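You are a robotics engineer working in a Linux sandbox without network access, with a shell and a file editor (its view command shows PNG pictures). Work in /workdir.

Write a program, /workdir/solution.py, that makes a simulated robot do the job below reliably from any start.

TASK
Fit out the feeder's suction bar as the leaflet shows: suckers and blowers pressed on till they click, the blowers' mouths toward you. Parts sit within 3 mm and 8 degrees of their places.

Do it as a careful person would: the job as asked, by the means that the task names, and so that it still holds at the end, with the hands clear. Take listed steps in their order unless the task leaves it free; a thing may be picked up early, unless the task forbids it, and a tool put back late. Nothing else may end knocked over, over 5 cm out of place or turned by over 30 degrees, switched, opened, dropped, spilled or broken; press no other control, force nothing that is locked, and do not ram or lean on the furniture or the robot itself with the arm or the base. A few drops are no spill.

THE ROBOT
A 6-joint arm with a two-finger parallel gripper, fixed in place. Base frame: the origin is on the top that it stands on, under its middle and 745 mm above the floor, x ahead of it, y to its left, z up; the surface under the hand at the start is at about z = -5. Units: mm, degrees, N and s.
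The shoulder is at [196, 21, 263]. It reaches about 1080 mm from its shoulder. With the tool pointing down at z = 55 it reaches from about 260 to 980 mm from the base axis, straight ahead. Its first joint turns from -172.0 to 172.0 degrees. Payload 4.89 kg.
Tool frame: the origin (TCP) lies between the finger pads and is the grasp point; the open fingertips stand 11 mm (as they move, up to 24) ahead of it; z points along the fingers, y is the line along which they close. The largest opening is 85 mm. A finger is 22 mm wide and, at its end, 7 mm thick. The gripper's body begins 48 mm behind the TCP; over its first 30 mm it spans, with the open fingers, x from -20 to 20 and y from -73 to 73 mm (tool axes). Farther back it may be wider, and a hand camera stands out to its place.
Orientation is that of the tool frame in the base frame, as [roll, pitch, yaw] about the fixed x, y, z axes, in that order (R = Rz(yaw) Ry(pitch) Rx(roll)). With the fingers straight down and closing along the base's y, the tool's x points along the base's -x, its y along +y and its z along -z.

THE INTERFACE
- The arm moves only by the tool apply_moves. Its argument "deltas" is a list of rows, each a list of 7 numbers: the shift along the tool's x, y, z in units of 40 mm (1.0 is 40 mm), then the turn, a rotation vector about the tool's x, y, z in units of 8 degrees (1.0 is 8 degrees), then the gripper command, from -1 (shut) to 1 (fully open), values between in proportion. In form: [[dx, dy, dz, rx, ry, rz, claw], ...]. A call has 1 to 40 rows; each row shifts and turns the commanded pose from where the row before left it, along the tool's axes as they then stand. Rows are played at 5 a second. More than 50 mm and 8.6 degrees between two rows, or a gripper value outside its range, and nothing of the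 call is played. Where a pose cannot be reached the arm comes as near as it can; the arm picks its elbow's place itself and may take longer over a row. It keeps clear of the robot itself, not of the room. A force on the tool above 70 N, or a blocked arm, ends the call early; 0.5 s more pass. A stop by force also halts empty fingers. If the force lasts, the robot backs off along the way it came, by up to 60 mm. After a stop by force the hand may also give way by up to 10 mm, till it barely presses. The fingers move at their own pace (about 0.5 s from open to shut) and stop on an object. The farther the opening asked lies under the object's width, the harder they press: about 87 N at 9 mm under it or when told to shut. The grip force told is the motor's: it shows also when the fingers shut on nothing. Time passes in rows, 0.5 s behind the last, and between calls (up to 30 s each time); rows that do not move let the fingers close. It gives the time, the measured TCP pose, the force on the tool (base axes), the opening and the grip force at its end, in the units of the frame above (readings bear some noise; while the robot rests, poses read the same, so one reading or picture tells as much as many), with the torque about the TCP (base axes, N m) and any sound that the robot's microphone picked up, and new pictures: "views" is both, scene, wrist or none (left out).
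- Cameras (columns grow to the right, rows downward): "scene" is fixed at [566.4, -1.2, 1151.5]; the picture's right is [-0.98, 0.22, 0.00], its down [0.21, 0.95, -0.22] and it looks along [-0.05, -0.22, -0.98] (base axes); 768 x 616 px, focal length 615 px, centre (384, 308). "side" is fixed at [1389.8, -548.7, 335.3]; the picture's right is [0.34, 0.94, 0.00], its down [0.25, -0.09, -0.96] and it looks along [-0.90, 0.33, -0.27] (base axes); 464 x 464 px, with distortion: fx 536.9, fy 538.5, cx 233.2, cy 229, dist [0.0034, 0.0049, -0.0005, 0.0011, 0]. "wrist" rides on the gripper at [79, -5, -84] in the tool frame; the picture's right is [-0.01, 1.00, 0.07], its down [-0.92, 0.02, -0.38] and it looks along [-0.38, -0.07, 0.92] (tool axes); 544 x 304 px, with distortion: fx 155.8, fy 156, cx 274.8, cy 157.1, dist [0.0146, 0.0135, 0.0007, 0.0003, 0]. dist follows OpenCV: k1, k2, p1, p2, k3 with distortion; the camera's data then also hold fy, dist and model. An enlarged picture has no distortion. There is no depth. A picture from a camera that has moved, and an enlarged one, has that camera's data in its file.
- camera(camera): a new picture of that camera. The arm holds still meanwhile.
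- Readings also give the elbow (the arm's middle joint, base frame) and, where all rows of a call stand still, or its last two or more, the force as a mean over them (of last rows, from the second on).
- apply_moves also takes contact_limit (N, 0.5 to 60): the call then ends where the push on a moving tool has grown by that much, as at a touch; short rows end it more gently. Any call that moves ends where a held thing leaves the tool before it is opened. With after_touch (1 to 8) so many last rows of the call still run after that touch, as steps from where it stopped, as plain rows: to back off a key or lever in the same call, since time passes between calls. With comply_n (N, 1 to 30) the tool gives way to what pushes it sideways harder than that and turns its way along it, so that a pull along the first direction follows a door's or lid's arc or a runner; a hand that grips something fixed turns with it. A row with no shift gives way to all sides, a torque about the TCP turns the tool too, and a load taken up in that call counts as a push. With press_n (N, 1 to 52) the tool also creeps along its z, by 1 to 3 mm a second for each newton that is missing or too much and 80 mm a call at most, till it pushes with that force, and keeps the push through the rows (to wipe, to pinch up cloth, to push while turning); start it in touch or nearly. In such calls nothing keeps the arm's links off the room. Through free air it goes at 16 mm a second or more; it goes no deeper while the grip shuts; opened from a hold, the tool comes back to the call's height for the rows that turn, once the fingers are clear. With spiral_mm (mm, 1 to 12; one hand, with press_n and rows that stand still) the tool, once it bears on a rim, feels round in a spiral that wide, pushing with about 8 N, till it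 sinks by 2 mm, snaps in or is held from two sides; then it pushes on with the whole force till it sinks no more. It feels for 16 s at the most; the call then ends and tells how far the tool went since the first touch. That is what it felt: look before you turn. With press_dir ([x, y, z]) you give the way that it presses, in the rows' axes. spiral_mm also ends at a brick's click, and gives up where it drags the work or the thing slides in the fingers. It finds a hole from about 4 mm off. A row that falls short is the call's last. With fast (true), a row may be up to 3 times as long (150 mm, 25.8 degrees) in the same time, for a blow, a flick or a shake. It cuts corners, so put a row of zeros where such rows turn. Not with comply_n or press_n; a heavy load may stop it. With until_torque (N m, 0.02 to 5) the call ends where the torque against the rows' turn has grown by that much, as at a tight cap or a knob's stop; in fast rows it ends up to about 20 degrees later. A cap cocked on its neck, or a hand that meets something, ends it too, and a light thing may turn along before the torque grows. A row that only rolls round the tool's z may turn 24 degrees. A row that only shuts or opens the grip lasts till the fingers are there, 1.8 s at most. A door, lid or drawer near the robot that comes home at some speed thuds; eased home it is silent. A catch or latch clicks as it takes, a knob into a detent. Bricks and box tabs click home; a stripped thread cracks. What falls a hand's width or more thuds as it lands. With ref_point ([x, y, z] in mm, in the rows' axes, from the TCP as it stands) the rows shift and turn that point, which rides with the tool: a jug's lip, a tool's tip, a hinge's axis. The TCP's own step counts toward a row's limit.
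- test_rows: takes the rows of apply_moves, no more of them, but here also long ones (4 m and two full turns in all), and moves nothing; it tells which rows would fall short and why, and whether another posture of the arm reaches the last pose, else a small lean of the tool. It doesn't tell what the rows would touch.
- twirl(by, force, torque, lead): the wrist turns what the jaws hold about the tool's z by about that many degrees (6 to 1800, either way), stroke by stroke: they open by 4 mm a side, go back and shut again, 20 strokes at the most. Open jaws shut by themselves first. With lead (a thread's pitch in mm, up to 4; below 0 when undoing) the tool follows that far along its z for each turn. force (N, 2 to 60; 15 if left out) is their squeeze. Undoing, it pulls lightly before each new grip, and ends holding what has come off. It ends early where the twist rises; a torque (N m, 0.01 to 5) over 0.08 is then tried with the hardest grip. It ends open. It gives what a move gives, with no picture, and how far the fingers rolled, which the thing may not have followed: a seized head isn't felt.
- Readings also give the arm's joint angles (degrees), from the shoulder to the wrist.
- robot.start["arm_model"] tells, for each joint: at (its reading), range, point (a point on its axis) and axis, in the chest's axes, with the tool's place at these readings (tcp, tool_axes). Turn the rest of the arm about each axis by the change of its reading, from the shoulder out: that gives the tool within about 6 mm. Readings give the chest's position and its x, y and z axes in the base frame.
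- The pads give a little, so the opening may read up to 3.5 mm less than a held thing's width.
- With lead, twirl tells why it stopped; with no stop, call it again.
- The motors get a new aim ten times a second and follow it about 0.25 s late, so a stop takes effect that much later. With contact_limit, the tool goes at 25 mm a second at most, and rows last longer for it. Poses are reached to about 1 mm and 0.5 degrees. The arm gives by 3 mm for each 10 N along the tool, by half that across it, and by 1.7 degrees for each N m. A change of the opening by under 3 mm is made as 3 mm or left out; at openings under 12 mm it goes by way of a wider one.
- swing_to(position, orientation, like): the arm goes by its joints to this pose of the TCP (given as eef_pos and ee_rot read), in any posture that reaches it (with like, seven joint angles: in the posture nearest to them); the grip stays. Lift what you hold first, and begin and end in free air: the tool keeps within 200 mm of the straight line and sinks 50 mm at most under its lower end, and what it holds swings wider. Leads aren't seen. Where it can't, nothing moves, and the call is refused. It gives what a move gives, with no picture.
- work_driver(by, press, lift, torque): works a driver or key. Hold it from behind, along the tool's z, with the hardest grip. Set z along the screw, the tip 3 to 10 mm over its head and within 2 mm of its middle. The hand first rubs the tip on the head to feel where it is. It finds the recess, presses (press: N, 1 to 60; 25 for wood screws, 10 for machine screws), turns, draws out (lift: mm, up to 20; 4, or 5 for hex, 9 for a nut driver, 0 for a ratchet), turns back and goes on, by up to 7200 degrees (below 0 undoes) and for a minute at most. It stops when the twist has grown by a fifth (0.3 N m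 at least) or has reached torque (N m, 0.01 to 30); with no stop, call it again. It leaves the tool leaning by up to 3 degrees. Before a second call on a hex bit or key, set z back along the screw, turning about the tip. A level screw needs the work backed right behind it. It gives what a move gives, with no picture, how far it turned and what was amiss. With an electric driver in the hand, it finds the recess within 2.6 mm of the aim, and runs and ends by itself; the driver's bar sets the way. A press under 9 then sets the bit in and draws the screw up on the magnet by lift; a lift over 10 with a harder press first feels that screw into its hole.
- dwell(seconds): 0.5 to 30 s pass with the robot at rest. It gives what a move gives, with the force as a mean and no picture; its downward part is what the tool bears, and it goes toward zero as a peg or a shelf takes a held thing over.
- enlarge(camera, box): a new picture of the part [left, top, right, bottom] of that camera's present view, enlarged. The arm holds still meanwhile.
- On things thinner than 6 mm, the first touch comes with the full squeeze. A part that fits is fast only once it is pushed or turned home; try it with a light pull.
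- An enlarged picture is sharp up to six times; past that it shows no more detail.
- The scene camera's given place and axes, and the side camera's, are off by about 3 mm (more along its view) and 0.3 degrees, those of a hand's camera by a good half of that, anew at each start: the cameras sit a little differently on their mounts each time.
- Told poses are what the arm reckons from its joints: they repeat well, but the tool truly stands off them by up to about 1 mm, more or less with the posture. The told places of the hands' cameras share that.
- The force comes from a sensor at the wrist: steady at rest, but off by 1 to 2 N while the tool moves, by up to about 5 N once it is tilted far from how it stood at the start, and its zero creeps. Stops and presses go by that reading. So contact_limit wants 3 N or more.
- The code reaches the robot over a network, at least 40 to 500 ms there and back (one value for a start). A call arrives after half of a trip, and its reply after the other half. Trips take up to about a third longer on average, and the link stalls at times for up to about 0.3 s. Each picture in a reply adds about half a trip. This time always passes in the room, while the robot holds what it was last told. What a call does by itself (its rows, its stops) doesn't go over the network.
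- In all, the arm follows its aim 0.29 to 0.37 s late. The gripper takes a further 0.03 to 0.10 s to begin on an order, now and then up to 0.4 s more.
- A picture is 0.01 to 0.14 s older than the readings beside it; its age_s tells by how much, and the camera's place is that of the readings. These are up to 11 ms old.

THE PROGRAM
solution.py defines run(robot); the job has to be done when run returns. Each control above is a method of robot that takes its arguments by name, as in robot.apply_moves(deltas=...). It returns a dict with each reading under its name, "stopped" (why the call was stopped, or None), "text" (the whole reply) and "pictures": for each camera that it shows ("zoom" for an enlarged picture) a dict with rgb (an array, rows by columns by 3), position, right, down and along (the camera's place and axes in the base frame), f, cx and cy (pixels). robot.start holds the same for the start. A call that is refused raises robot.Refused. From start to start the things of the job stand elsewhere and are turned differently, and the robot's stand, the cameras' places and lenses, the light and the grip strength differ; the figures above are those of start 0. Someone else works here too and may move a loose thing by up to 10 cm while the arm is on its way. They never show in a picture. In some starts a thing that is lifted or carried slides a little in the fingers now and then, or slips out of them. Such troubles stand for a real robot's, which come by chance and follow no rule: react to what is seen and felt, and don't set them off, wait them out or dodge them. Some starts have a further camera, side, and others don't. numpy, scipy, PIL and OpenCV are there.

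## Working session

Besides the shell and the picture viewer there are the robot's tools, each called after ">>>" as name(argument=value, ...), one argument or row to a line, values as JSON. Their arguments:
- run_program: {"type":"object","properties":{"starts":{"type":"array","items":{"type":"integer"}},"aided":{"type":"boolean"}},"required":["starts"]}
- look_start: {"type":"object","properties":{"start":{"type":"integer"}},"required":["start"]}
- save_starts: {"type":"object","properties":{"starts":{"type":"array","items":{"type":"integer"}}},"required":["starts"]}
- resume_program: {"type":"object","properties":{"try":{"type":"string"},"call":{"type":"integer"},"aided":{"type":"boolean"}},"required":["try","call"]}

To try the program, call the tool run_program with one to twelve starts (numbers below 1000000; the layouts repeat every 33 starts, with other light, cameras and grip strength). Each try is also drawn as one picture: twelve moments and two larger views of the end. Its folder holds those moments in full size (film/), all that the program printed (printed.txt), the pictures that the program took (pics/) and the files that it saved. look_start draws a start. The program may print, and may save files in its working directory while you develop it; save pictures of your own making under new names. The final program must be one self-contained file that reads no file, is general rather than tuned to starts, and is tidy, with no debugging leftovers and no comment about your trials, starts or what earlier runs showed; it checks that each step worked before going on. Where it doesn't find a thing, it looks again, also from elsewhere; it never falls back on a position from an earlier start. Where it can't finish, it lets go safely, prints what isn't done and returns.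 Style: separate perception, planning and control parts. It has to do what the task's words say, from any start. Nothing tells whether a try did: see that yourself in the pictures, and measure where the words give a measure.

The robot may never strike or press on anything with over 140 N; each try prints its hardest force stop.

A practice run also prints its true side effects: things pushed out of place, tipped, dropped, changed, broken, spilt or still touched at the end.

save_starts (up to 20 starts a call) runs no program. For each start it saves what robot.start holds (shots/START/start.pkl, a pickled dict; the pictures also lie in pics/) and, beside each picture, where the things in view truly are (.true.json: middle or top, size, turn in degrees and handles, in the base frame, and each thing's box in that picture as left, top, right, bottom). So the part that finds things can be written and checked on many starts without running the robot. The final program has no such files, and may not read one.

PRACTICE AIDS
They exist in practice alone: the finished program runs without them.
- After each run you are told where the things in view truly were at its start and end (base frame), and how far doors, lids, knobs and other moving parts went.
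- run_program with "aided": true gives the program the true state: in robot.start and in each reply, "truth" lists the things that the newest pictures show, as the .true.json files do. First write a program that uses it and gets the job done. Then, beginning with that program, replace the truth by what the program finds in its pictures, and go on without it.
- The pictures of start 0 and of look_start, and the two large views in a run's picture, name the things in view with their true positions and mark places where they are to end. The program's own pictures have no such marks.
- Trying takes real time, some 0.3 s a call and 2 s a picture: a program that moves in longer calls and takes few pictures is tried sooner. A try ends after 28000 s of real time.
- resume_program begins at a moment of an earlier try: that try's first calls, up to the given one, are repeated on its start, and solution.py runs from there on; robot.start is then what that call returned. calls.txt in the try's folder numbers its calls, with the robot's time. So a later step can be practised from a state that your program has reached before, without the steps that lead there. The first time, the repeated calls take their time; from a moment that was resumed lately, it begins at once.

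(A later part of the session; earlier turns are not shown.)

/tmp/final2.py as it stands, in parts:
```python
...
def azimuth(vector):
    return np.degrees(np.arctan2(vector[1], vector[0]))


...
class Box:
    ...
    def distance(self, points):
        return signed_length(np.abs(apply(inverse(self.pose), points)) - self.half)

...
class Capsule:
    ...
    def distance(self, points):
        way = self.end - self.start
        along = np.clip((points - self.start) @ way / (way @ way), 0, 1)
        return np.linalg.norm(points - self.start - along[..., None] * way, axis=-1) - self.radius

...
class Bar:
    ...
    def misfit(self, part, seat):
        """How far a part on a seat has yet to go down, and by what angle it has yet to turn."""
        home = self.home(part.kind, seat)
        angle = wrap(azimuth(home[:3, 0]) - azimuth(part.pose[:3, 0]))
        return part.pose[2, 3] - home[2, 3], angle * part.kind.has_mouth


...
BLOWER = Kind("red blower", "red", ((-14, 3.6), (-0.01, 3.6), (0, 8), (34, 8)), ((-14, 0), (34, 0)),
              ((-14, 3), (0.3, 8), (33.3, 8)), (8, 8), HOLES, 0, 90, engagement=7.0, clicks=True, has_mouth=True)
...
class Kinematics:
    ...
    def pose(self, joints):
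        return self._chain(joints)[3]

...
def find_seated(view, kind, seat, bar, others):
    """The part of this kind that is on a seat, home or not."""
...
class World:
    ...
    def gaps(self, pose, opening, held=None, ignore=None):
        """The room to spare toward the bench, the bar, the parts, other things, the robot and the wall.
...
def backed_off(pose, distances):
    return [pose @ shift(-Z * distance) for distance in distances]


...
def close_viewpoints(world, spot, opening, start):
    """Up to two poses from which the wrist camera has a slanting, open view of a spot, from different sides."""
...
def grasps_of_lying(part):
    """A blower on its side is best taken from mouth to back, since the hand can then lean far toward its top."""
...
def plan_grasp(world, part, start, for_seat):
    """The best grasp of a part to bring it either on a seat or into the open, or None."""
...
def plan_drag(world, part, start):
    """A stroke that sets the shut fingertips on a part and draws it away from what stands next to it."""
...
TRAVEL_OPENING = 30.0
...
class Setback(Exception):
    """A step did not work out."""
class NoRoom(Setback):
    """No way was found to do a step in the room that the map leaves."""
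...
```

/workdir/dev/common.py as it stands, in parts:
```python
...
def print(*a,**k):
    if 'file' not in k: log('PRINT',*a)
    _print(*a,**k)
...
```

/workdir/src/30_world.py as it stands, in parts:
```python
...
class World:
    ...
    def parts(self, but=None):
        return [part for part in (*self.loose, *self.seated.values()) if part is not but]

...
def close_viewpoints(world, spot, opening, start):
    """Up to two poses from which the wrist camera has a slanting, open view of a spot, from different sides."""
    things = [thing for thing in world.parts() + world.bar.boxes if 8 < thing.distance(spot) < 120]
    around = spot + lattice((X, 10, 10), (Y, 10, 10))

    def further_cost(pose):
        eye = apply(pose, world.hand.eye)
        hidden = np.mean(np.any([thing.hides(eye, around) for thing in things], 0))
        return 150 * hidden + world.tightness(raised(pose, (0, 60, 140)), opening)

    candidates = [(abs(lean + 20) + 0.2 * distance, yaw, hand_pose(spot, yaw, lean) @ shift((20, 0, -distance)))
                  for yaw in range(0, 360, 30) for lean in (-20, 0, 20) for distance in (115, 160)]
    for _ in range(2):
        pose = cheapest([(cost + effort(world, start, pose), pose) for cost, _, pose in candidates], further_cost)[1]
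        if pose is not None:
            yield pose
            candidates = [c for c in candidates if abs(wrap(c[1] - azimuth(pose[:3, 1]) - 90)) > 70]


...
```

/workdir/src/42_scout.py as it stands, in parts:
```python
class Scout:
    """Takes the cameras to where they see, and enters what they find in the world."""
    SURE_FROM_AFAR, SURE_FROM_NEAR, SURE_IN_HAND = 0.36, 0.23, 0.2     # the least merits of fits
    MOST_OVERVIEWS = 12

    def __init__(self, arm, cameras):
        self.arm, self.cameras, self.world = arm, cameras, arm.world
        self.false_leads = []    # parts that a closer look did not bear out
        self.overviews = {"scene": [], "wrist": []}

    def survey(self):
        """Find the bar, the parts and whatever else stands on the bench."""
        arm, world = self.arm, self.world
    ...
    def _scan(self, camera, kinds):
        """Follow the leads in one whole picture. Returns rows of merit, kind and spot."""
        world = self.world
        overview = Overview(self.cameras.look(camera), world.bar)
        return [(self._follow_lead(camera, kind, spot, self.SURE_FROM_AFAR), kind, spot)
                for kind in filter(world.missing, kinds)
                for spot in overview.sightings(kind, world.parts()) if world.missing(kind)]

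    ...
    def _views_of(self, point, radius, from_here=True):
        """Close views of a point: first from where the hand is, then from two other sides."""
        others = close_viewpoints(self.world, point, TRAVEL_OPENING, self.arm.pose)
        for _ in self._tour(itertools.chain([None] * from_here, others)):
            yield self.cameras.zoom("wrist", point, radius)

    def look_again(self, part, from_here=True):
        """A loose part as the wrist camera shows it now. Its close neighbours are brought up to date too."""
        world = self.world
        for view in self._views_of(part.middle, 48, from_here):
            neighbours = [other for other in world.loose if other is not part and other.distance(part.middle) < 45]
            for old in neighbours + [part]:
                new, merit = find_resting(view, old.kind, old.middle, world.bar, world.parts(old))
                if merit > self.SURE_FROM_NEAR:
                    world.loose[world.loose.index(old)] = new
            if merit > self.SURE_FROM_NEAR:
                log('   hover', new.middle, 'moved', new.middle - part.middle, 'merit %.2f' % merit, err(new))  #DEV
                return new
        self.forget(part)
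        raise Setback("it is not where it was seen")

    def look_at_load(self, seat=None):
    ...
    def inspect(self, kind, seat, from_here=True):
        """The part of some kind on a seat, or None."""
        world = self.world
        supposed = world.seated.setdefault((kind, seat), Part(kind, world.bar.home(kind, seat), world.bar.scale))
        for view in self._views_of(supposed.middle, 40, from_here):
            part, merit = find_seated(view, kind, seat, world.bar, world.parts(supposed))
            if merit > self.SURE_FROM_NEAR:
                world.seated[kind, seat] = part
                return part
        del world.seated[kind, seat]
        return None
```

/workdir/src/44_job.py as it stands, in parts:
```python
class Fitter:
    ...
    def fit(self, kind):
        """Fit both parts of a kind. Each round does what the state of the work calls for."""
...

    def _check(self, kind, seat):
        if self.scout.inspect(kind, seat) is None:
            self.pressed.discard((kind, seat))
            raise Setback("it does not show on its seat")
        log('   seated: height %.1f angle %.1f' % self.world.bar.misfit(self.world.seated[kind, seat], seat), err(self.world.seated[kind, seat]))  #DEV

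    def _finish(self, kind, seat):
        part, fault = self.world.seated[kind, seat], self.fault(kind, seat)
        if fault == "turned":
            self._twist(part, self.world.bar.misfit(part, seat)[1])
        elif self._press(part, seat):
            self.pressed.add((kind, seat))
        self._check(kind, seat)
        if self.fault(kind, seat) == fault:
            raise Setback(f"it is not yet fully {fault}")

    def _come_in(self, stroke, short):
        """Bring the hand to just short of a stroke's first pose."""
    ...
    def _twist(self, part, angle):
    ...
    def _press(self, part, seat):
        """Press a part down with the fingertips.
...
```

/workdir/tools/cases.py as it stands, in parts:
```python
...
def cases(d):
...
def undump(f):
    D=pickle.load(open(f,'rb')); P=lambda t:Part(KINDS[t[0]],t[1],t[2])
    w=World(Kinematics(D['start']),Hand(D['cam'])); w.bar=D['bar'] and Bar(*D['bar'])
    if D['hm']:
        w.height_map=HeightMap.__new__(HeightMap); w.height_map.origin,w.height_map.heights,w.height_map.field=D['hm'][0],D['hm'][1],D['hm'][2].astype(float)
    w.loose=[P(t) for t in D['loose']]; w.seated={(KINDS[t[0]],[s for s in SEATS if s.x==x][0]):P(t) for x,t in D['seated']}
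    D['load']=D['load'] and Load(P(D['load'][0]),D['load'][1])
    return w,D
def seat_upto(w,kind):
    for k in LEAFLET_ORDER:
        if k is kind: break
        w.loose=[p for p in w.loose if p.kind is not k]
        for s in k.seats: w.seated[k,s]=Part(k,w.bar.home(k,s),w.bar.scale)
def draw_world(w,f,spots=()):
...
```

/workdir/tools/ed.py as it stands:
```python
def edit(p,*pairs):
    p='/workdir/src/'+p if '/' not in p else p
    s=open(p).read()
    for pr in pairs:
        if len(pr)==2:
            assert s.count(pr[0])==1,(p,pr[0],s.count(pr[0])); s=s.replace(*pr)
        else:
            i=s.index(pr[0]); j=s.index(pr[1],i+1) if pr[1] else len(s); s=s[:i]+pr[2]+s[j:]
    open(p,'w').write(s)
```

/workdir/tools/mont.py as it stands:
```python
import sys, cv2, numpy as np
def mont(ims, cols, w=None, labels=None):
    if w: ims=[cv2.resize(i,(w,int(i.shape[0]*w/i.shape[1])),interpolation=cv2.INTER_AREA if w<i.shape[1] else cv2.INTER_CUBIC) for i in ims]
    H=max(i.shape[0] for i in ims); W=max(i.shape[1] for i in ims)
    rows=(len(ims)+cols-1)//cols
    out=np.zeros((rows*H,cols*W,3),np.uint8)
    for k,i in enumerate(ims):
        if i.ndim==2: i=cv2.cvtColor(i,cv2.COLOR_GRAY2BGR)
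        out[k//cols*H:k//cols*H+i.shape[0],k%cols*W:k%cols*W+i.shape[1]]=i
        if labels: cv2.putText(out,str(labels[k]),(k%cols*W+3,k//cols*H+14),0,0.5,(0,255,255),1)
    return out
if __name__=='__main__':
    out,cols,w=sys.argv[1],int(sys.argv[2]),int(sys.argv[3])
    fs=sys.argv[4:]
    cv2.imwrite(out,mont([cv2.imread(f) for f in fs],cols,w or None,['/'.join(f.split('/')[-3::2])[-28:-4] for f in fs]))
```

```bash
cd /workdir && cat src/14_arm.py src/24_bench.py; cat tools/ld.py tools/why.py
```

```text
FULL_OPENING, FINGER_HALF_WIDTH, FINGER_REACH = 85.0, 11.0, 24.0
STAND_PLATE = Box(np.eye(4), (-122, -222, 55), (154, 130, 102))
STAND = (STAND_PLATE, Box(np.eye(4), (-122, -122, -20), (122, 122, 55)),
         Capsule((-80, -170, 100), (-80, -170, 1200), 40), Capsule((60, 0, 150), (60, 0, 280), 75))


@lru_cache
def finger_boxes(opening):
    """The pads, their backings and the linkage behind them, in tool axes."""
    inner = opening / 2
    tip = np.interp(opening, (30, 50, 70, FULL_OPENING), (FINGER_REACH, 21.7, 17, 11))
    spans = [(FINGER_HALF_WIDTH, inner, inner + 7, tip, tip - 38), (8, inner, inner + 13, tip - 3, tip - 38),
             (19.5, inner, inner + 15, tip - 37, tip - 78), (14, inner, inner + 31, tip - 42, tip - 60),
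             (14, inner, inner + 42, tip - 60, tip - 78), (20, 0, 61 + 0.3 * inner, tip - 76, -100)]
    return [Box(np.eye(4), (-x, side * y0, z0), (x, side * y1, z1))
            for x, y0, y1, z0, z1 in spans for side in (1, -1)]


class Hand:
    """The gripper's shape, with the camera on one side and a housing on the other."""

    def __init__(self, camera_pose):
        self.camera_pose = camera_pose
        self.eye = camera_pose[:3, 3]
        camera = self.eye - 16 * camera_pose[:3, 2]
        housing = Box(np.eye(4), (-57, -18, -73), (-20, 18, -120)).surface(12)
        self._rigid = np.vstack([np.c_[housing, np.zeros(len(housing))], [[*camera, 24]],
                                 Capsule(camera, (35, 0, -125), 12).balls(),
                                 Capsule((0, 0, -120), (0, 0, -200), 43).balls()])
        self._balls = {}

    def balls(self, opening):
        """Rows of centre and radius that cover the hand, in tool axes."""
        opening = round(opening)
        if opening not in self._balls:
            skin = np.vstack([box.surface(5 if k < 4 else 11) for k, box in enumerate(finger_boxes(opening))])
            self._balls[opening] = np.vstack([np.c_[skin, np.zeros(len(skin))], self._rigid])
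        return self._balls[opening]

    @staticmethod
    def blockers(pose, opening):
        return [Box(pose @ box.pose, -box.half - 1, box.half + 1) for box in finger_boxes(round(opening))]


class Kinematics:
    """The six-joint arm, elbow up, with its lengths taken from the robot's own arm model."""
    MOVING = [0, 1, 3, 4, 5, 6]

    def __init__(self, start):
        model = start["arm_model"]
        point, across = np.array(model["point"], float), np.array(model["axis"][1])
        self.root = point[0] + start["chest position"]
        self.upper, self.fore = (np.linalg.norm(np.cross(point[k + 1] - point[k], across)) for k in (2, 3))
        self.shoulder_side, self.fore_side, self.wrist_side = ((point[k] - point[0]) @ across for k in (1, 4, 5))
        to_tool, tool_axis = model["tcp"] - point[5], np.array(model["axis"][6])
        self.hand = to_tool @ tool_axis
        self.wrist = np.linalg.norm(np.cross(to_tool, tool_axis))
        self.limits = np.array(model["range"], float)[self.MOVING] + [4, -4]
        self.limits[2] = 14, 153     # keep away from the stretched and the folded elbow
        self.limits[4] = 22, 158     # and from the stretched wrist

    def _chain(self, joints):
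        """The arm plane's normal, elbow and forearm's end in that plane, and the tool's pose."""
        swing, shoulder, elbow, nod, sway, roll = joints
        plane = shift(self.root) @ turn(Z * swing)
        at_elbow = plane @ turn(Y * shoulder) @ shift(Z * self.upper)
        at_wrist = at_elbow @ turn(Y * elbow) @ shift(Z * self.fore)
        tool = (at_wrist @ turn(Y * -nod) @ shift((self.wrist, self.wrist_side, 0)) @ turn(X * (90 - sway))
                @ turn(Y * 180) @ turn(Z * roll) @ shift(Z * self.hand))
        return plane[:3, 1], at_elbow[:3, 3], at_wrist[:3, 3], tool

    def pose(self, joints):
        return self._chain(joints)[3]

    def links(self, joints):
        """Shoulder, upper arm, forearm, elbow and the three wrist housings."""
        side, elbow, wrist, tool = self._chain(joints)
        corner, head = wrist + side * self.wrist_side, apply(tool, -Z * self.hand)
        return [Capsule(self.root, self.root + side * (self.shoulder_side + 20), 66),
                Capsule(self.root + side * self.shoulder_side, elbow + side * self.shoulder_side, 58),
                Capsule(elbow + side * self.fore_side, wrist + side * self.fore_side, 48),
                Capsule(elbow, elbow + side * (self.shoulder_side + 12), 66),
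                Capsule(wrist - side * 25, corner, 46),
                Capsule(corner + unit(corner - head) * 30, head, 46),
                Capsule(head - tool[:3, 2] * 30, head + tool[:3, 2] * 40, 46)]

    def joints(self, pose):
        """The joint angles that reach a pose, or None."""
        x_axis, z_axis = pose[:3, 0], pose[:3, 2]
        head = pose[:3, 3] - z_axis * self.hand - self.root
        radius = np.hypot(*head[:2])
        if radius < self.wrist_side + 40:
            return None
        swing = np.arctan2(head[1], head[0]) - np.arcsin(self.wrist_side / radius)
        out, side = np.array([np.cos(swing), np.sin(swing), 0]), np.array([-np.sin(swing), np.cos(swing), 0])
        pitch = np.arctan2(-z_axis @ out, -z_axis[2])
        link = out * np.cos(pitch) - Z * np.sin(pitch)
        wrist = head - link * self.wrist
        u, v = wrist @ out, wrist[2]
        bend = (u * u + v * v - self.upper ** 2 - self.fore ** 2) / (2 * self.upper * self.fore)
        if abs(bend) > 1:
            return None
        elbow = np.arccos(bend)
        shoulder = np.arctan2(u, v) - np.arctan2(self.fore * np.sin(elbow), self.upper + self.fore * bend)
        joints = np.degrees([swing, shoulder, elbow, shoulder + elbow - pitch,
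                             np.arccos(np.clip(z_axis @ side, -1, 1)),
                             np.arctan2(pose[:3, 1] @ link, -x_axis @ link)])
        return joints if np.all((joints > self.limits[:, 0]) & (joints < self.limits[:, 1])) else None

    def within_reach(self, position, nearest, farthest):
        """The position moved straight toward or away from the first joint into a range of distances."""
        out = (position - self.root) * (1, 1, 0)
        return position - out + unit(out) * np.clip(np.linalg.norm(out), nearest, farthest)


def disc(radius):
    return cv2.getStructuringElement(cv2.MORPH_ELLIPSE, (2 * int(radius) + 1,) * 2)


def silhouette(view, point_sets):
    """Mask of the pixels that the hulls of some point sets cover."""
    mask = np.zeros(view.rgb.shape[:2], np.uint8)
    for points in point_sets:
        cv2.fillConvexPoly(mask, cv2.convexHull(np.round(view.project(points)).astype(np.int32)), 1)
    return mask


def pixels_round_bar(view, bar):
    """Rows and columns of pixels most of which show the bench."""
    nearby = apply(bar.pose, lattice((X, 380, 20), (Y, 160, 20)) - Z * BAR_HEIGHT)
    return tuple(np.round(view.project(nearby[view.shows(nearby)])).astype(int).T[::-1])


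def bench_tint(views, bar):
    return np.median(np.vstack([copy(view).tint[pixels_round_bar(view, bar)] for view in views]), 0)


def bare_bench(view, bar):
    """Mask of the bench: the even stretch of one colour that lies round the bar."""
    seeds = pixels_round_bar(view, bar)
    if len(seeds[0]) < 40:
        return np.zeros(view.rgb.shape[:2], bool)
    brightness = np.log(cv2.GaussianBlur(view.rgb.astype(np.float32), (0, 0), 1.5) + 5).mean(2)
    unlikeness = np.linalg.norm(view.tint - np.median(view.tint[seeds], 0), axis=2)
    unlike = np.uint8(unlikeness > np.clip(4 * np.median(unlikeness[seeds]), 0.04, 0.065))
    alike = ((unlikeness < 0.11) & (cv2.medianBlur(unlike, 7) == 0)
             & (np.abs(brightness - np.median(brightness[seeds])) < 0.7))
    even = cv2.blur(view.slope ** 2, (3, 3)) < max(2.2 * np.median(view.slope[seeds]), 0.012) ** 2
    labels, count = ndimage.label(cv2.morphologyEx((alike & even).astype(np.uint8), cv2.MORPH_OPEN, disc(2)))
    wanted = np.bincount(labels[seeds], minlength=count + 1) > 0.06 * len(seeds[0])
    return cv2.morphologyEx((wanted[labels] & (labels > 0)).astype(np.uint8), cv2.MORPH_CLOSE, disc(3)) > 0


def face_leaflet(views, bar):
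    """The bar turned so that +y is the side on which the leaflet covers the bench."""
    def cover(trial, view, bare):
        spots = apply(trial.pose, lattice((X, 180, 20), (Y, 60, 20)) + (0, 290, -BAR_HEIGHT))
        return np.sum((0.7 - sample(np.float32(bare), view.project(spots))) * view.shows(spots, STAND))

    masks = [bare_bench(copy(view), bar) for view in views]
    return max(bar, Bar(bar.pose @ turn(Z * 180), bar.scale),
               key=lambda trial: sum(cover(trial, view, bare) for view, bare in zip(views, masks) if bare.any()))


class HeightMap:
    """Where the other things on the bench may stand. A ray that ends on bare bench is free."""
    CELL, REACH, TALLEST, OVERHANG = 10.0, 950.0, 330.0, 50.0

    def __init__(self, views, bar, parts, root):
        run = np.arange(-self.REACH, self.REACH + 1, self.CELL)
        cells = np.dstack([*np.meshgrid(run, run, indexing="ij"), np.zeros((len(run), len(run)))])
        cells += (*bar.centre[:2], bar.bench_level + self.CELL / 2)
        self.origin = cells[0, 0]
        levels = np.arange(0, self.TALLEST, self.CELL)
        known = [box.corners() for box in bar.boxes] + [part.points for part in parts]
        free, surely_free = np.any([self._carve(copy(view), bar, known, cells, levels) for view in views], 0)
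        heights = np.where(free.any(2), free.argmax(2) * self.CELL, self.TALLEST)
        by_shoulder = np.linalg.norm((cells - root)[..., :2], axis=2) < 250
        on_stand = STAND_PLATE.distance(cells * (1, 1, 0) + Z * STAND_PLATE.pose[2, 3]) < 25
        possible = ~surely_free & (levels < np.select([on_stand, by_shoulder], [0, root[2] - 90], np.inf)[..., None])
        # Things may overhang their feet, wherever no camera has seen that they do not.
        solid = possible & (levels < heights[..., None])
        for step in range(round(self.OVERHANG / self.CELL)):
            solid = ndimage.binary_dilation(solid, ndimage.generate_binary_structure(2, 1 + step % 2)[..., None],
                                            mask=possible & (levels > 30 * (step + 2)))
        self.heights = (solid * (levels + self.CELL)).max(2)  #DEV
        solid = np.pad(solid, ((0, 0), (0, 0), (0, 12)))
        outside, inside = (np.float32(ndimage.distance_transform_edt(space)) for space in (~solid, solid))
        self.field = np.where(solid, 0.5 - inside, outside - 0.5) * self.CELL

    @staticmethod
    def _carve(view, bar, known, cells, levels):
        """Which cells one view shows to be free at each level, and which surely so.

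        A ray toward the bar or a part counts only low down, since something may hide them.
        """
        bare = cv2.morphologyEx(np.uint8(bare_bench(view, bar)), cv2.MORPH_CLOSE, disc(5))
        narrow, wide = cv2.erode(bare, disc(1)), cv2.dilate(bare, disc(2))
        explained = cv2.dilate(silhouette(view, known), disc(5)) & cv2.dilate(wide, disc(16))
        masks = np.dstack([narrow, wide, cv2.morphologyEx(wide | explained, cv2.MORPH_CLOSE, disc(3))])
        masks[[0, -1]], masks[:, [0, -1]] = 0, 0
        seen = np.stack([sample(masks, view.project(cells + Z * level)) for level in levels], 2)
        return np.where(levels < 50, seen[..., 2], seen[..., 1]), seen[..., 0]

    def distance(self, points):
        return ndimage.map_coordinates(self.field, ((points - self.origin) / self.CELL).T, order=1, mode="nearest")


import glob,sys,time,pickle
sys.path.insert(0,'/workdir/tools')
from u import load,rect
from mont import mont
for _f in sorted(glob.glob('/workdir/src/*.py')): exec(compile(open(_f).read(),_f,'exec'))
np.set_printoptions(precision=2,suppress=True,linewidth=170)
def draw(view,pts,up=2,col=(0,255,0),im=None,gain=1.0):
    if im is None: im=cv2.resize(np.clip(view.rgb[:,:,::-1]*gain,0,255).astype(np.uint8),None,fx=up,fy=up,interpolation=cv2.INTER_CUBIC)
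    for u,v in (view.project(pts)+.5)*up-.5:
        if 0<=u<im.shape[1]-1 and 0<=v<im.shape[0]-1: im[int(round(v)),int(round(u))]=col
    return im
__name__='x'
exec(open('/workdir/tools/mapeval.py').read())
for a in sys.argv[1:]:
    d,key=a.split(':'); l=int(d.split('start')[1])%33
    w,D=undump('runs/%s/dump1.pkl'%d); t=[t for n,t in POOL[l].items() if key in n][0]
    vs=[decv(v) for v in D['views']]; h=HeightMap(vs,w.bar,w.parts(),w.kinematics.root)
    p=shape(t); dd=h.distance(p); p=p[dd>20]
    F=np.array([sample(cv2.morphologyEx(np.uint8(bare_bench(v,w.bar)),cv2.MORPH_CLOSE,disc(5)),v.project(p))*np.all((v.project(p)>0)&(v.project(p)<v.size),1) for v in vs]).T
    for q,e,f in list(zip(p,dd[dd>20],F))[:12]: print(q,round(e),np.nonzero(f)[0])
```

```bash
cd /workdir && export OMP_NUM_THREADS=1 && cat > /tmp/t1.py <<'EOF'
exec(open('tools/ld.py').read()); exec(open('tools/cases.py').read())
w,D=undump('runs/065_start1003/dump1.pkl')
draw_world(w,'/tmp/a.png')
seat_upto(w,BLOWER)
print(w.kinematics.root,w.kinematics.limits, w.bar.centre)
for p in w.loose:
    print(p.middle,p.tilt,azimuth(p.axis),p.pose[:3,0],w.height_map.distance(p.middle[None]))
    for fs in (True,False):
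        t=time.time(); g=plan_grasp(w,p,D['pose'],fs); print(fs,g and (g.pose[:3,3],g.width),time.time()-t)
    print([q[:3,3] for q in close_viewpoints(w,p.middle,TRAVEL_OPENING,D['pose'])])
    print('drag',plan_drag(w,p,D['pose']) is not None)
    if p.middle[0]<0:
      for c,g in grasps_of_lying(p):
        print(round(c),round(azimuth(g.pose[:3,1])+90),round(np.degrees(np.arcsin(g.pose[2,0]))),np.min([w.gaps(q,g.opening+5,ignore=p) for q in backed_off(g.pose,(0,12,30,55))],0))
EOF
python3 /tmp/t1.py; awk '$1>470 && $1<580 {printf "%s | ", $0} END {print ""}' runs/064_start1003/calls.txt
```

```text
[ 60.1   0.  263. ] [[-166.  166.]
 [ -91.  108.]
 [  14.  153.]
 [ -62.  269.]
 [  22.  158.]
 [-171.  171.]] [ 235.35 -482.05   37.46]
[ 139.55 -361.29    2.19] 90.0 7.921831328630098 [-0.14  0.98  0.12] [150.63]
True (array([ 159.22, -350.59,   21.53]), np.float64(30.6248292746385)) 0.756173849105835
False (array([ 159.22, -350.59,   21.53]), np.float64(30.6248292746385)) 1.4861469268798828
[array([ 197.67, -361.29,  103.41]), array([ 139.55, -381.83,  117.1 ])]
drag True
[-111.74 -397.      2.19] 90.0 118.96611532441443 [-0.87 -0.48  0.12] [32.48]
True None 0.1681969165802002
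False (array([ -98.37, -408.66,   21.53]), np.float64(14.848402072552)) 8.814810752868652
[]
drag True
0 119 0 [  2.36  14.    14.    21.62 -88.6   14.  ]
2 119 -10 [  1.15  14.    14.    15.54 -64.86  14.  ]
2 119 10 [  1.15  14.    14.    16.34 -81.53  14.  ]
4 119 -20 [  1.12  14.    14.    -2.61 -45.56  14.  ]
4 119 20 [  1.12  14.    14.    17.36 -62.74  14.  ]
6 119 -30 [  1.07  14.    14.   -27.58 -59.77  14.  ]
6 119 30 [  1.07  14.    14.    16.83 -42.93  14.  ]
7 119 -37 [  1.02  14.    14.   -27.76 -79.44  14.  ]
8 119 40 [  1.    14.    14.   -12.08 -19.1   14.  ]
9 119 46 [  0.95  14.    14.   -39.61  -3.22  14.  ]
10 119 52 [  0.9   14.    14.   -57.68   1.82  14.  ]
12 119 58 [  0.84  14.    14.   -63.21  -1.1   14.  ]
0 -61 0 [  2.36  14.    14.    21.62 -88.6   14.  ]
2 -61 -10 [  1.15  14.    14.    16.34 -81.53  14.  ]
2 -61 10 [  1.15  14.    14.    15.54 -64.86  14.  ]
4 -61 -20 [  1.12  14.    14.    17.36 -62.74  14.  ]
4 -61 20 [  1.12  14.    14.    -2.61 -45.56  14.  ]
6 -61 -30 [  1.07  14.    14.     6.29 -42.93  14.  ]
6 -61 30 [  1.07  14.    14.   -27.58 -59.77  14.  ]
7 -61 -37 [  1.02  14.    14.    -5.76 -26.73  14.  ]
8 -61 40 [  1.    14.    14.   -27.43 -86.92  14.  ]
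9 -61 46 [-100. -100. -100. -100. -100. -100.]
10 -61 52 [-100. -100. -100. -100. -100. -100.]
12 -61 58 [-100. -100. -100. -100. -100. -100.]
20 119 0 [  1.7   14.    14.    12.12 -92.31  14.  ]
22 119 -10 [  0.5   14.    14.    16.03 -76.24  14.  ]
22 119 10 [  0.5   14.    14.    12.27 -71.1   14.  ]
24 119 -20 [  0.5   14.    14.    11.15 -51.85  14.  ]
24 119 20 [  0.5   14.    14.    14.23 -53.21  14.  ]
26 119 -30 [  0.5   14.    14.   -19.5  -58.17  14.  ]
26 119 30 [  0.5   14.    14.    15.77 -33.35  14.  ]
27 119 -37 [  0.5   14.    14.   -20.47 -69.55  14.  ]
28 119 40 [  0.5   14.    14.   -25.46  -9.43  14.  ]
29 119 46 [  0.5   14.    14.   -48.07   6.2   14.  ]
30 119 52 [  0.5   14.    14.   -55.67   5.34  14.  ]
32 119 58 [  0.5   14.    14.   -61.69   2.97  14.  ]
20 -61 0 [  1.7   14.    14.    12.12 -92.31  14.  ]
22 -61 -10 [  0.5   14.    14.    12.27 -71.1   14.  ]
22 -61 10 [  0.5   14.    14.    16.03 -76.24  14.  ]
24 -61 -20 [  0.5   14.    14.    14.23 -53.21  14.  ]
24 -61 20 [  0.5   14.    14.    11.15 -51.85  14.  ]
26 -61 -30 [  0.5   14.    14.    -5.57 -33.35  14.  ]
26 -61 30 [  0.5   14.    14.   -19.5  -58.17  14.  ]
27 -61 -37 [  0.5   14.    14.    -9.85 -17.05  14.  ]
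28 -61 40 [  0.5   14.    14.   -20.68 -79.76  14.  ]
29 -61 46 [  0.5   14.    14.   -20.25 -98.89  14.  ]
30 -61 52 [-100. -100. -100. -100. -100. -100.]
32 -61 58 [-100. -100. -100. -100. -100. -100.]
471 801.8 s camera | 472 802.3 s enlarge | 473 803.6 s camera | 474 805.0 s apply_moves | 475 805.2 s camera | 476 805.8 s enlarge | 477 807.1 s camera | 478 815.7 s apply_moves | 479 815.9 s camera | 480 816.4 s enlarge | 481 818.2 s camera | 482 818.6 s enlarge | 483 823.0 s apply_moves | 484 823.2 s camera | 485 823.7 s camera | 486 827.5 s apply_moves | 487 827.7 s camera | 488 828.2 s enlarge | 489 830.4 s camera | 490 830.9 s enlarge | 491 832.1 s camera | 492 832.5 s enlarge | 493 836.9 s apply_moves | 494 837.1 s camera | 495 837.6 s enlarge | 496 838.7 s camera | 497 847.1 s apply_moves | 498 847.3 s camera | 499 847.9 s enlarge | 500 849.3 s camera | 501 849.7 s enlarge | 502 853.9 s apply_moves | 503 854.1 s camera | 504 854.6 s camera | 505 858.4 s apply_moves | 506 858.6 s camera | 507 859.1 s enlarge | 508 860.4 s camera | 509 860.9 s enlarge | 510 864.4 s apply_moves | 511 864.6 s enlarge | 512 866.0 s enlarge | 513 867.2 s enlarge | 514 868.6 s enlarge | 515 870.1 s enlarge | 516 877.3 s apply_moves | 517 877.5 s enlarge | 518 878.7 s enlarge | 519 880.1 s enlarge | 520 881.5 s enlarge | 521 883.0 s enlarge | 522 886.0 s apply_moves | 523 886.2 s enlarge | 524 887.7 s enlarge | 525 889.1 s enlarge | 526 890.4 s enlarge | 527 891.7 s enlarge | 528 898.1 s apply_moves | 529 898.4 s enlarge | 530 899.9 s enlarge | 531 901.2 s enlarge | 532 902.6 s enlarge | 533 903.8 s enlarge | 534 906.5 s apply_moves | 535 906.7 s enlarge | 536 908.2 s enlarge | 537 909.5 s enlarge | 538 910.9 s enlarge | 539 911.9 s enlarge | 540 916.3 s apply_moves | 541 916.6 s enlarge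 | 542 917.9 s enlarge | 543 919.2 s enlarge | 544 920.5 s enlarge | 545 921.6 s enlarge | 546 925.2 s apply_moves | 547 925.4 s camera | 548 925.7 s camera | 549 929.2 s apply_moves | 550 929.4 s camera | 551 929.7 s camera | 552 938.0 s apply_moves | 553 938.2 s camera | 554 938.5 s camera | 555 942.0 s apply_moves | 556 942.2 s camera | 557 942.5 s camera | 558 944.9 s camera | 559 945.5 s enlarge | 560 946.8 s camera | 561 947.2 s enlarge | 562 953.2 s apply_moves | 563 953.5 s camera | 564 954.0 s enlarge | 565 955.2 s camera | 566 963.6 s apply_moves | 567 963.8 s camera | 568 964.4 s enlarge | 569 965.7 s camera | 570 966.1 s enlarge | 571 970.3 s apply_moves | 572 970.5 s camera | 573 971.0 s camera | 574 974.8 s apply_moves | 575 975.0 s camera | 576 975.5 s enlarge | 577 976.9 s camera | 578 977.4 s enlarge | 579 982.0 s apply_moves | 
```

View /tmp/a.png

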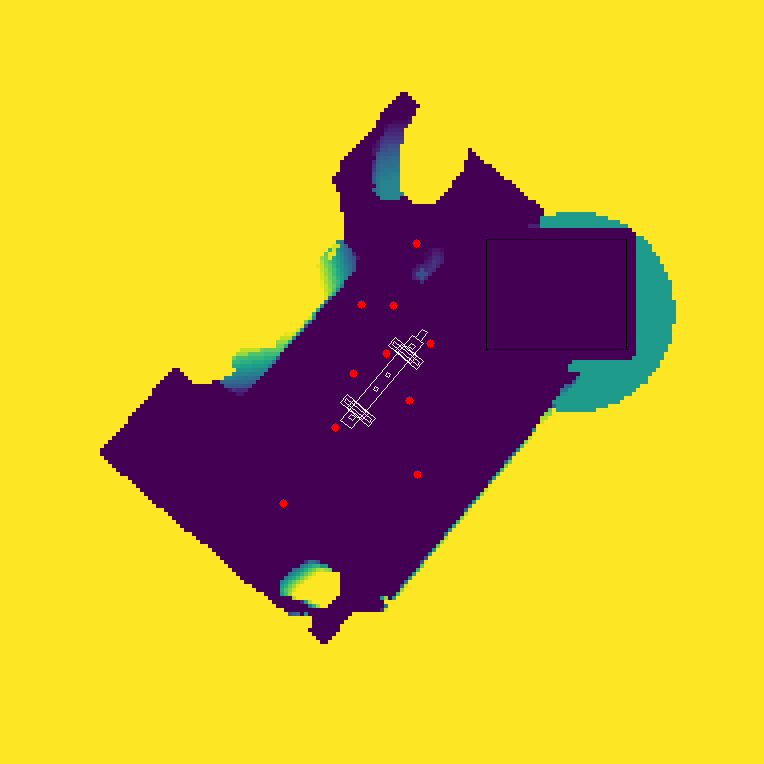

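```bash
cd /workdir && cat src/40_arm.py; for f in runs/0[56]*/log.txt; do grep -B1 "seated: height" $f | grep "red sup" ; done | awk '{print $5}' | sort -n | awk '{a[NR]=$1} END {for(i=1;i<=NR;i+=int(NR/25)) printf "%s ", a[i]; print NR}'; for c in brass steel black blue; do for f in runs/0[56]*/log.txt; do grep -B1 "seated: height" $f | grep "$c sup" ; done | awk '{print $5}' | sort -n | awk '{a[NR]=$1} END {for(i=1;i<=NR;i+=int(NR/15)) printf "%s ", a[i]; print NR}'; done
```

```text
# ======================================================================================
# Control
# ======================================================================================

TRAVEL_OPENING = 30.0
SQUEEZES = (6.0, 9.5, 13.0, 16.5)     # the fingers are asked to shut this far under a part's width
LIGHT_TOUCH, FIRM_TOUCH, HELD_PRESS, HARDEST_PRESS = 5.0, 10.0, 19.0, 76.0
STIFFNESS = 6.0          # of the arm at its stiffest, in N/mm
BRIEF_GIVE = np.array([0.3, 0.3, 0.6])     # how far a move there and back has to go for each newton, by tool axis
SAGS = (0.2, 0.16, 0.24)     # the hand's likely drift from the first joint, for each millimetre of a push
HEIGHT_TOLERANCE, MOUTH_TOLERANCE = 1.6, 2.5


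class Setback(Exception):
    """A step did not work out."""


class NoRoom(Setback):
    """No way was found to do a step in the room that the map leaves."""


class Arm:
    """Moves the hand and keeps the latest readings."""
    SHIFT_UNIT, TURN_UNIT, MOST_ROWS = 40.0, 8.0, 40

    def __init__(self, robot):
        self.robot = robot
        self.asked_opening = FULL_OPENING
        self.load = None
        self.clicks = 0
        self._read(robot.start)
        picture = robot.start["pictures"]["wrist"]
        camera = shift(picture["position"])
        camera[:3, :3] = View(picture).axes
        self.world = World(Kinematics(robot.start), Hand(inverse(self.pose) @ camera))

    def _read(self, reply):
        self.pose = shift(reply["eef_pos"])
        self.pose[:3, :3] = Rotation.from_euler("xyz", reply["ee_rot"], degrees=True).as_matrix()
        self.position = self.pose[:3, 3]
        self.joints = np.array(reply["joint angles"], float)[Kinematics.MOVING]
        self.force = np.array(reply.get("mean force", reply["wrist_force"]), float)
        self.opening, self.grip_force, self.stopped = reply["opening"], reply["gripper_force"], reply["stopped"]
        sounds = [line for line in reply["text"].splitlines() if line.startswith("heard")]
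        self.clicks += any(word in line for line in sounds for word in ("snap", "click"))
        NOW[0] = reply['t']  #DEV
        if sounds or (self.stopped and 'as much as' not in self.stopped): log('   !!', sounds, (self.stopped or '')[:90])  #DEV

    def follow(self, poses, rest=0, **options):
        """Go through these poses, then rest for some rows. Returns whether nothing stopped the arm."""
        rows = [np.r_[apply(inverse(a), b[:3, 3]) / self.SHIFT_UNIT, rotation_between(a, b) / self.TURN_UNIT]
                for a, b in zip([self.pose] + poses, poses)] + [np.zeros(6)] * rest
        rows = np.c_[rows, np.full(len(rows), 2 * self.asked_opening / FULL_OPENING - 1)].tolist()
        for first in range(0, len(rows), self.MOST_ROWS):
            try:
                self._read(self.robot.apply_moves(deltas=rows[first:first + self.MOST_ROWS], **options))
            except self.robot.Refused as refusal:
                raise Setback(f"a move was refused: {refusal}") from refusal
            if self.stopped:
                return False
        return True

    def line(self, goal, step=20.0, **options):
        return self.follow(line_of_poses(self.pose, goal, step), **options)

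    def nudge(self, way, step=20.0, **options):
        return self.line(shift(way) @ self.pose, step, **options)

    def withdraw(self):
        goal = self.pose @ shift(-Z * HOVER)
        if not self.line(goal, 12):
            self.line(goal, 5, contact_limit=FIRM_TOUCH)

    def distance_to(self, pose):
        return np.linalg.norm(pose[:3, 3] - self.position)

    def settle(self, goal):
        """Take out what the joints' friction leaves between the hand, or its load's foot, and a nearby goal."""
        point = self.load.part.foot if self.load else np.zeros(3)
        for _ in range(6):
            miss = apply(goal, point) - apply(self.pose, point)
            if np.linalg.norm(miss) < 0.3 or not self.nudge(miss, contact_limit=LIGHT_TOUCH):
                return

    def push_down(self, zero, force, floor):
        """Push down step by step, yielding sideways, up to a click, a force or a level; then ease off.

        zero is what the force reads in free air.
        """
        clicks, push = self.clicks, np.zeros(3)
        for _ in range(15):
            if self.clicks > clicks or push[2] > force or self.position[2] < floor:
                break
            if not self.nudge(np.r_[push[:2] / STIFFNESS, -1.8], rest=2):
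                break
            push = self.force - zero
        log('   pushed %.0f, %.1f over floor' % (push[2], self.position[2] - floor))  #DEV
        for _ in range(8):
            if self.force[2] - zero[2] < 3 or not self.nudge((self.force - zero) / STIFFNESS, 5, rest=2):
                break

    def press_home(self, force, lowest):
        """Touch what lies on the way to a lowest pose, and press it briefly, a little harder each time,
        up to a click or a force. Returns whether the thing bore that force.

        Under a steady push the arm would spring after a part that clicks and strike its stop;
        a brief one is already easing off by then. A pushing arm also sags outward, which would
        wedge a pin in its hole, so the pushes are aimed a little inward.
        """
        clicks, inward = self.clicks, unit((self.world.kinematics.root - self.position) * (1, 1, 0))
        for strength, sag in zip(np.arange(FIRM_TOUCH, force + 1, 3.0), itertools.cycle(SAGS)):
            if self.line(lowest, 1, contact_limit=LIGHT_TOUCH) or self.clicks > clicks:
                return False
            way = (sag * inward - Z) * strength * (self.pose[2, :3] ** 2 @ BRIEF_GIVE)
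            borne = not self.follow([shift(way) @ self.pose, self.pose], rest=2)
            if borne or self.clicks > clicks:
                log('   jab %.0f' % strength)  #DEV
                return borne
        return True

    def travel(self, goal, opening=None):
        """Go to a pose by a way that is clear, an empty hand taking on some opening meanwhile."""
        if opening is not None:
            self.asked_opening = float(opening)
        held, span = (self.load.part, self.load.width) if self.load else (None, self.asked_opening)
        poses = route(self.world, self.pose, self.joints, goal, span, held)
        if poses is None:
            dump(self, goal=goal, span=span)  #DEV
            raise NoRoom("there is no clear way for the arm")
        passed = [self.pose] + poses
        if not self.follow(poses):
            reason = self.stopped
            if self.load is None or self.feels(self.load):
                self.line(passed[max(np.argmin([self.distance_to(pose) for pose in passed]) - 2, 0)])
            raise Setback(reason)
        if self.distance_to(goal) > 5:
            raise Setback("the arm fell short of its goal")

    def rest(self):
        """Stand still for a moment; returns the mean force."""
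        self.follow([], rest=3)
        return self.force

    def set_opening(self, opening):
        self.asked_opening = float(np.clip(opening, 0, FULL_OPENING))
        self.follow([], rest=3)

    def grip(self, width):
        """Shut the fingers on a part; farther if it gives or turns, so that they hardly press it."""
        for squeeze in SQUEEZES:
            self.set_opening(width - squeeze)
            if self.grip_force > 2.8:
                return

    def feels(self, load):
        """Whether the fingers press on something that can be this load. Rubber gives way to them."""
        return self.grip_force > 1.5 and (load.part.kind.soft or abs(self.opening - load.width) < 4)


class Cameras:
    """Takes pictures and applies the corrections found for the cameras' places."""

    def __init__(self, robot, arm):
        self.robot, self.arm, self.world = robot, arm, arm.world
        self.offsets = {"scene": np.zeros(3), "wrist": np.zeros(3)}
        self.bench_tints = {}

    def _view(self, camera, picture):
        blockers = Hand.blockers(self.arm.pose, self.arm.opening)
        if camera == "scene":
            blockers += self.world.kinematics.links(self.arm.joints)
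            blockers.append(Capsule(apply(self.arm.pose, -Z * 120), apply(self.arm.pose, self.world.hand.eye), 50))
        return View(picture, self.offsets[camera], blockers, self.bench_tints.get(camera))

    def _geometry(self, camera):
        """The camera as it stands now, without a new picture."""
        picture = dict(self.robot.start["pictures"][camera])
        if camera == "wrist":
            pose = self.arm.pose @ self.world.hand.camera_pose
            picture.update(zip(("right", "down", "along", "position"), pose[:3].T))
        return self._view(camera, picture)

    def look(self, camera):
        return self._view(camera, self.robot.camera(camera=camera)["pictures"][camera])

    def zoom(self, camera, point, radius):
        """An enlarged view that takes in a radius around a point, as far as the camera sees it."""
        view = self._geometry(camera)
        half = view.size * np.clip(radius * view.pixels_per_mm(point) / view.size.min(), 0.5 / 7, 0.5)
        middle = np.clip(view.project(point) + 0.5, half, view.size - half)
        reply = self.robot.enlarge(camera=camera, box=np.r_[middle - half, middle + half].tolist())
        TRUTH[:] = reply.get('truth') or []  #DEV
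        return self._view(camera, reply["pictures"]["zoom"])


0.32 0.57 0.60 0.63 0.64 0.67 0.69 0.70 0.71 0.72 0.74 0.75 0.75 0.76 0.77 0.78 0.79 0.80 0.82 0.83 0.84 0.85 0.86 0.87 0.88 0.91 252
0.44 0.53 0.57 0.60 0.62 0.63 0.66 0.67 0.68 0.69 0.71 0.73 0.74 0.76 0.77 0.82 91
0.38 0.42 0.44 0.46 0.50 0.51 0.54 0.55 0.56 0.57 0.59 0.60 0.61 0.63 0.65 0.68 94
0.40 0.67 0.71 0.77 0.79 0.81 0.81 0.85 0.86 0.87 0.89 0.91 0.92 0.93 0.94 0.95 171
0.55 0.78 0.82 0.83 0.84 0.86 0.87 0.88 0.89 0.90 0.91 0.92 0.93 0.95 0.95 0.96 173
```

```bash
cd /workdir && rm -rf /tmp/src_bak8 && cp -r src /tmp/src_bak8 && export OMP_NUM_THREADS=1 && for f in runs/0[56]*/log.txt; do grep -B1 "seated: height" $f | grep "red sup" ; done | awk '{print $5}' | sort -n | head -14 | tr '\n' ' '; cat > /tmp/e.py <<'EOF'
exec(open('/workdir/tools/ed.py').read())
edit('42_scout.py',
('''    SURE_FROM_AFAR, SURE_FROM_NEAR, SURE_IN_HAND = 0.36, 0.23, 0.2     # the least merits of fits
''','''    SURE_FROM_AFAR, SURE_FROM_NEAR, SURE_IN_HAND = 0.36, 0.23, 0.2     # the least merits of fits
    PLAIN = 0.5          # the merit of a fit that needs no second look
'''),
('''        world = self.world
        for view in self._views_of(part.middle, 48, from_here):
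''','''        world, view = self.world, None
        for view in self._views_of(part.middle, 48, from_here):
'''),
('''        raise Setback("it is not where it was seen")
''','''        raise Setback("it is not where it was seen") if view else NoRoom("the camera cannot get near it")
'''),
('''        """The part of some kind on a seat, or None."""
        world = self.world
''','''        """The part of some kind on a seat, as the clearest view shows it, or None."""
        world, fits = self.world, [(None, 0.0)]
'''),
('''            part, merit = find_seated(view, kind, seat, world.bar, world.parts(supposed))
            if merit > self.SURE_FROM_NEAR:
                world.seated[kind, seat] = part
                return part
''','''            fits.append(find_seated(view, kind, seat, world.bar, world.parts(supposed)))
            if fits[-1][1] > self.PLAIN:
                break
        part, merit = max(fits, key=lambda fit: fit[1])
        if merit > self.SURE_FROM_NEAR:
            world.seated[kind, seat] = part
            return part
'''))
edit('44_job.py',
('''        if fault == "turned":
            self._twist(part, self.world.bar.misfit(part, seat)[1])
        elif self._press(part, seat):
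            self.pressed.add((kind, seat))
''','''        try:
            if fault == "turned":
                self._twist(part, self.world.bar.misfit(part, seat)[1])
            elif self._press(part, seat):
                self.pressed.add((kind, seat))
        except Setback:
            self._check(kind, seat, from_here=False)
            raise
'''),
('''    def _check(self, kind, seat):
        if self.scout.inspect(kind, seat) is None:
''','''    def _check(self, kind, seat, from_here=True):
        if self.scout.inspect(kind, seat, from_here) is None:
'''))
edit('30_world.py',
('''for yaw in range(0, 360, 30) for lean in (-20, 0, 20) for distance in (115, 160)]''',
 '''for yaw in range(0, 360, 30) for lean in (-20, 0, 20, -36, 40) for distance in (115, 160)]'''))
EOF
python3 /tmp/e.py; cat tools/plansim.py; ls -d runs/*start13 runs/*start46 runs/*start79 runs/*start112 runs/*start343 /tmp/dl/L13 2>/dev/null; ls /tmp/dl
```

```text
0.32 0.44 0.46 0.46 0.48 0.52 0.55 0.55 0.55 0.56 0.57 0.57 0.58 0.58 # usage: plansim.py seed n mode dumps... : planner dead ends for random part poses
exec(open('tools/ld.py').read()); exec(open('tools/cases.py').read())
import time
rng=np.random.default_rng(int(sys.argv[1])); N=int(sys.argv[2]); mode=sys.argv[3]
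def settle(part,w):
    best=None
    for rest in resting_poses(part.kind):
        for flip in ((0,180) if part.kind.reversible else (0,)):
            q=part.turned(part.pose[:3,0]*flip)
            m=angle_between(q.pose[2,:3],rest[2,:3]) if part.kind.has_mouth else abs(q.tilt-angle_between(rest[:3,2],Z))
            if best is None or m<best[0]: best=(m,rest,q)
    _,rest,q=best
    yaw=azimuth(q.axis) if abs(rest[2,2])<0.9 else azimuth(q.pose[:3,0])-azimuth(rest[:3,0])
    return Part.resting(part.kind,rest,np.r_[q.grip_point[:2]+rng.normal(0,2,2),w.bar.bench_level],yaw+rng.normal(0,2),part.scale)
def play(w,kind,pose):
    steps=[]; w.tried=[]; w.failed=[]
    def go(goal,op,held=None):
        nonlocal pose
        r=route(w,pose,w.kinematics.joints(pose),goal,op,held); pose=goal
        return r is not None
    for _ in range(10):
        g=choose_grasp(w,kind,pose)
        if g is None: return steps+['NO GRASP']
        p0=pose
        if not go(g.hover,g.opening): steps+=['NO ROUTE IN']; w.failed.append(g.pose); pose=p0; continue
        w.failed=[]
        pose=plan_lift(w,g)[1][-1]; w.loose.remove(g.part)
        pl=(g.part.kind is kind and plan_seating(w,g.load,pose)[1]) or Clearing(w).plan_set_down(g.load,pose)[1]
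        if pl is None: return steps+['NO PLACE']
        if not go(shift(Z*pl.descent)@pl.pose,g.width,g.load.part): return steps+['NO ROUTE ON']
        pose=pl.pose@shift(-Z*HOVER); part=g.load.part.at(pl.pose@g.load.part.pose)
        if pl.seat:
            w.seated[kind,pl.seat]=part
            if kind.has_mouth:
                for _ in range(6):
                    a=w.bar.misfit(part,pl.seat)[1]
                    if abs(a)<3: break
                    s=plan_twist(w,part,a,pose)
                    if s is None: return steps+['NO TWIST']
                    part=w.seated[kind,pl.seat]=part.at(s.poses[-1]@inverse(s.poses[0])@part.pose); steps.append('tw')
                else: return steps+['TWIST LOOP']
            if plan_press(w,part.top,0 if kind.has_mouth else 20,pose,part) is None: return steps+['NO PRESS']
            return steps+['ok']
        part=settle(part,w); w.loose.append(part); w.tried.append(part); steps.append('%s%d'%(part.kind.colour[:3],round(part.tilt)))
    return steps+['LOOP']
if __name__=='__main__':
  for f in sys.argv[4:]:
    w0,D=undump(f); spots=[p.middle for p in w0.loose]; loose0=list(w0.loose); out=[]
    for i in range(N):
        w=w0; w.loose=list(loose0); w.seated={}
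        kind=BLOWER if mode=='red' else LEAFLET_ORDER[rng.integers(4 if mode=='up' else 5)]
        seat_upto(w,kind); w.loose=[p for p in w.loose if p.kind is not kind]
        s=kind.seats[rng.integers(2)]; w.seated[kind,s]=Part(kind,w.bar.home(kind,s),w.bar.scale)
        R=resting_poses(kind); ri=rng.integers(2) if mode=='red' else 0 if mode=='up' else rng.integers(1,len(R))
        while True:
            c=(spots[rng.integers(len(spots))] if mode!='drop' or rng.random()<.5 else apply(w.bar.pose,(s.x*-1,0,0)))+rng.normal(0,35,3); c[2]=w.bar.bench_level
            yaw=rng.uniform(0,360); p=Part.resting(kind,R[ri],c,yaw,w.bar.scale)
            if min(t.distance(p.points).min() for t in w.parts()+w.bar.boxes+list(STAND[:2]))>(2 if mode=='drop' else 5) and min(t.distance(p.points+Z*25).min() for t in w.bar.boxes)>0 and w.height_map.distance(p.points).min()>8 and STAND_PLATE.distance(p.points+Z*70).min()>0: break
        w.loose.append(p); t=time.time(); r=play(w,kind,D['pose'])
        if r[-1]!='ok' or len(r)>4 or len(sys.argv)==5: print(f[5:-10],kind.colour,'rest',ri,'at',c[:2].round(1).tolist(),'yaw %.1f'%yaw,'bar',apply(inverse(w.bar.pose),c)[:2].round(),'taken',s.x,r,'%.0fs'%(time.time()-t),flush=True)
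        out.append((r[-1]=='ok',len(r),time.time()-t))
    print(f[5:-10],'ok %.2f steps %.1f time %.0f'%tuple(np.mean(out,0)),flush=True)
/tmp/dl/L13
runs/012_start13
runs/025_start13
runs/030_start13
runs/031_start13
runs/032_start13
runs/033_start13
runs/055_start79
L00
L01
L02
L03
L04
L05
L06
L07
L08
L09
L10
L11
L12
L13
L14
L15
L16
L17
L18
L19
L20
L21
L22
L23
L24
L25
L26
L27
L28
L29
L30
L31
L32
```

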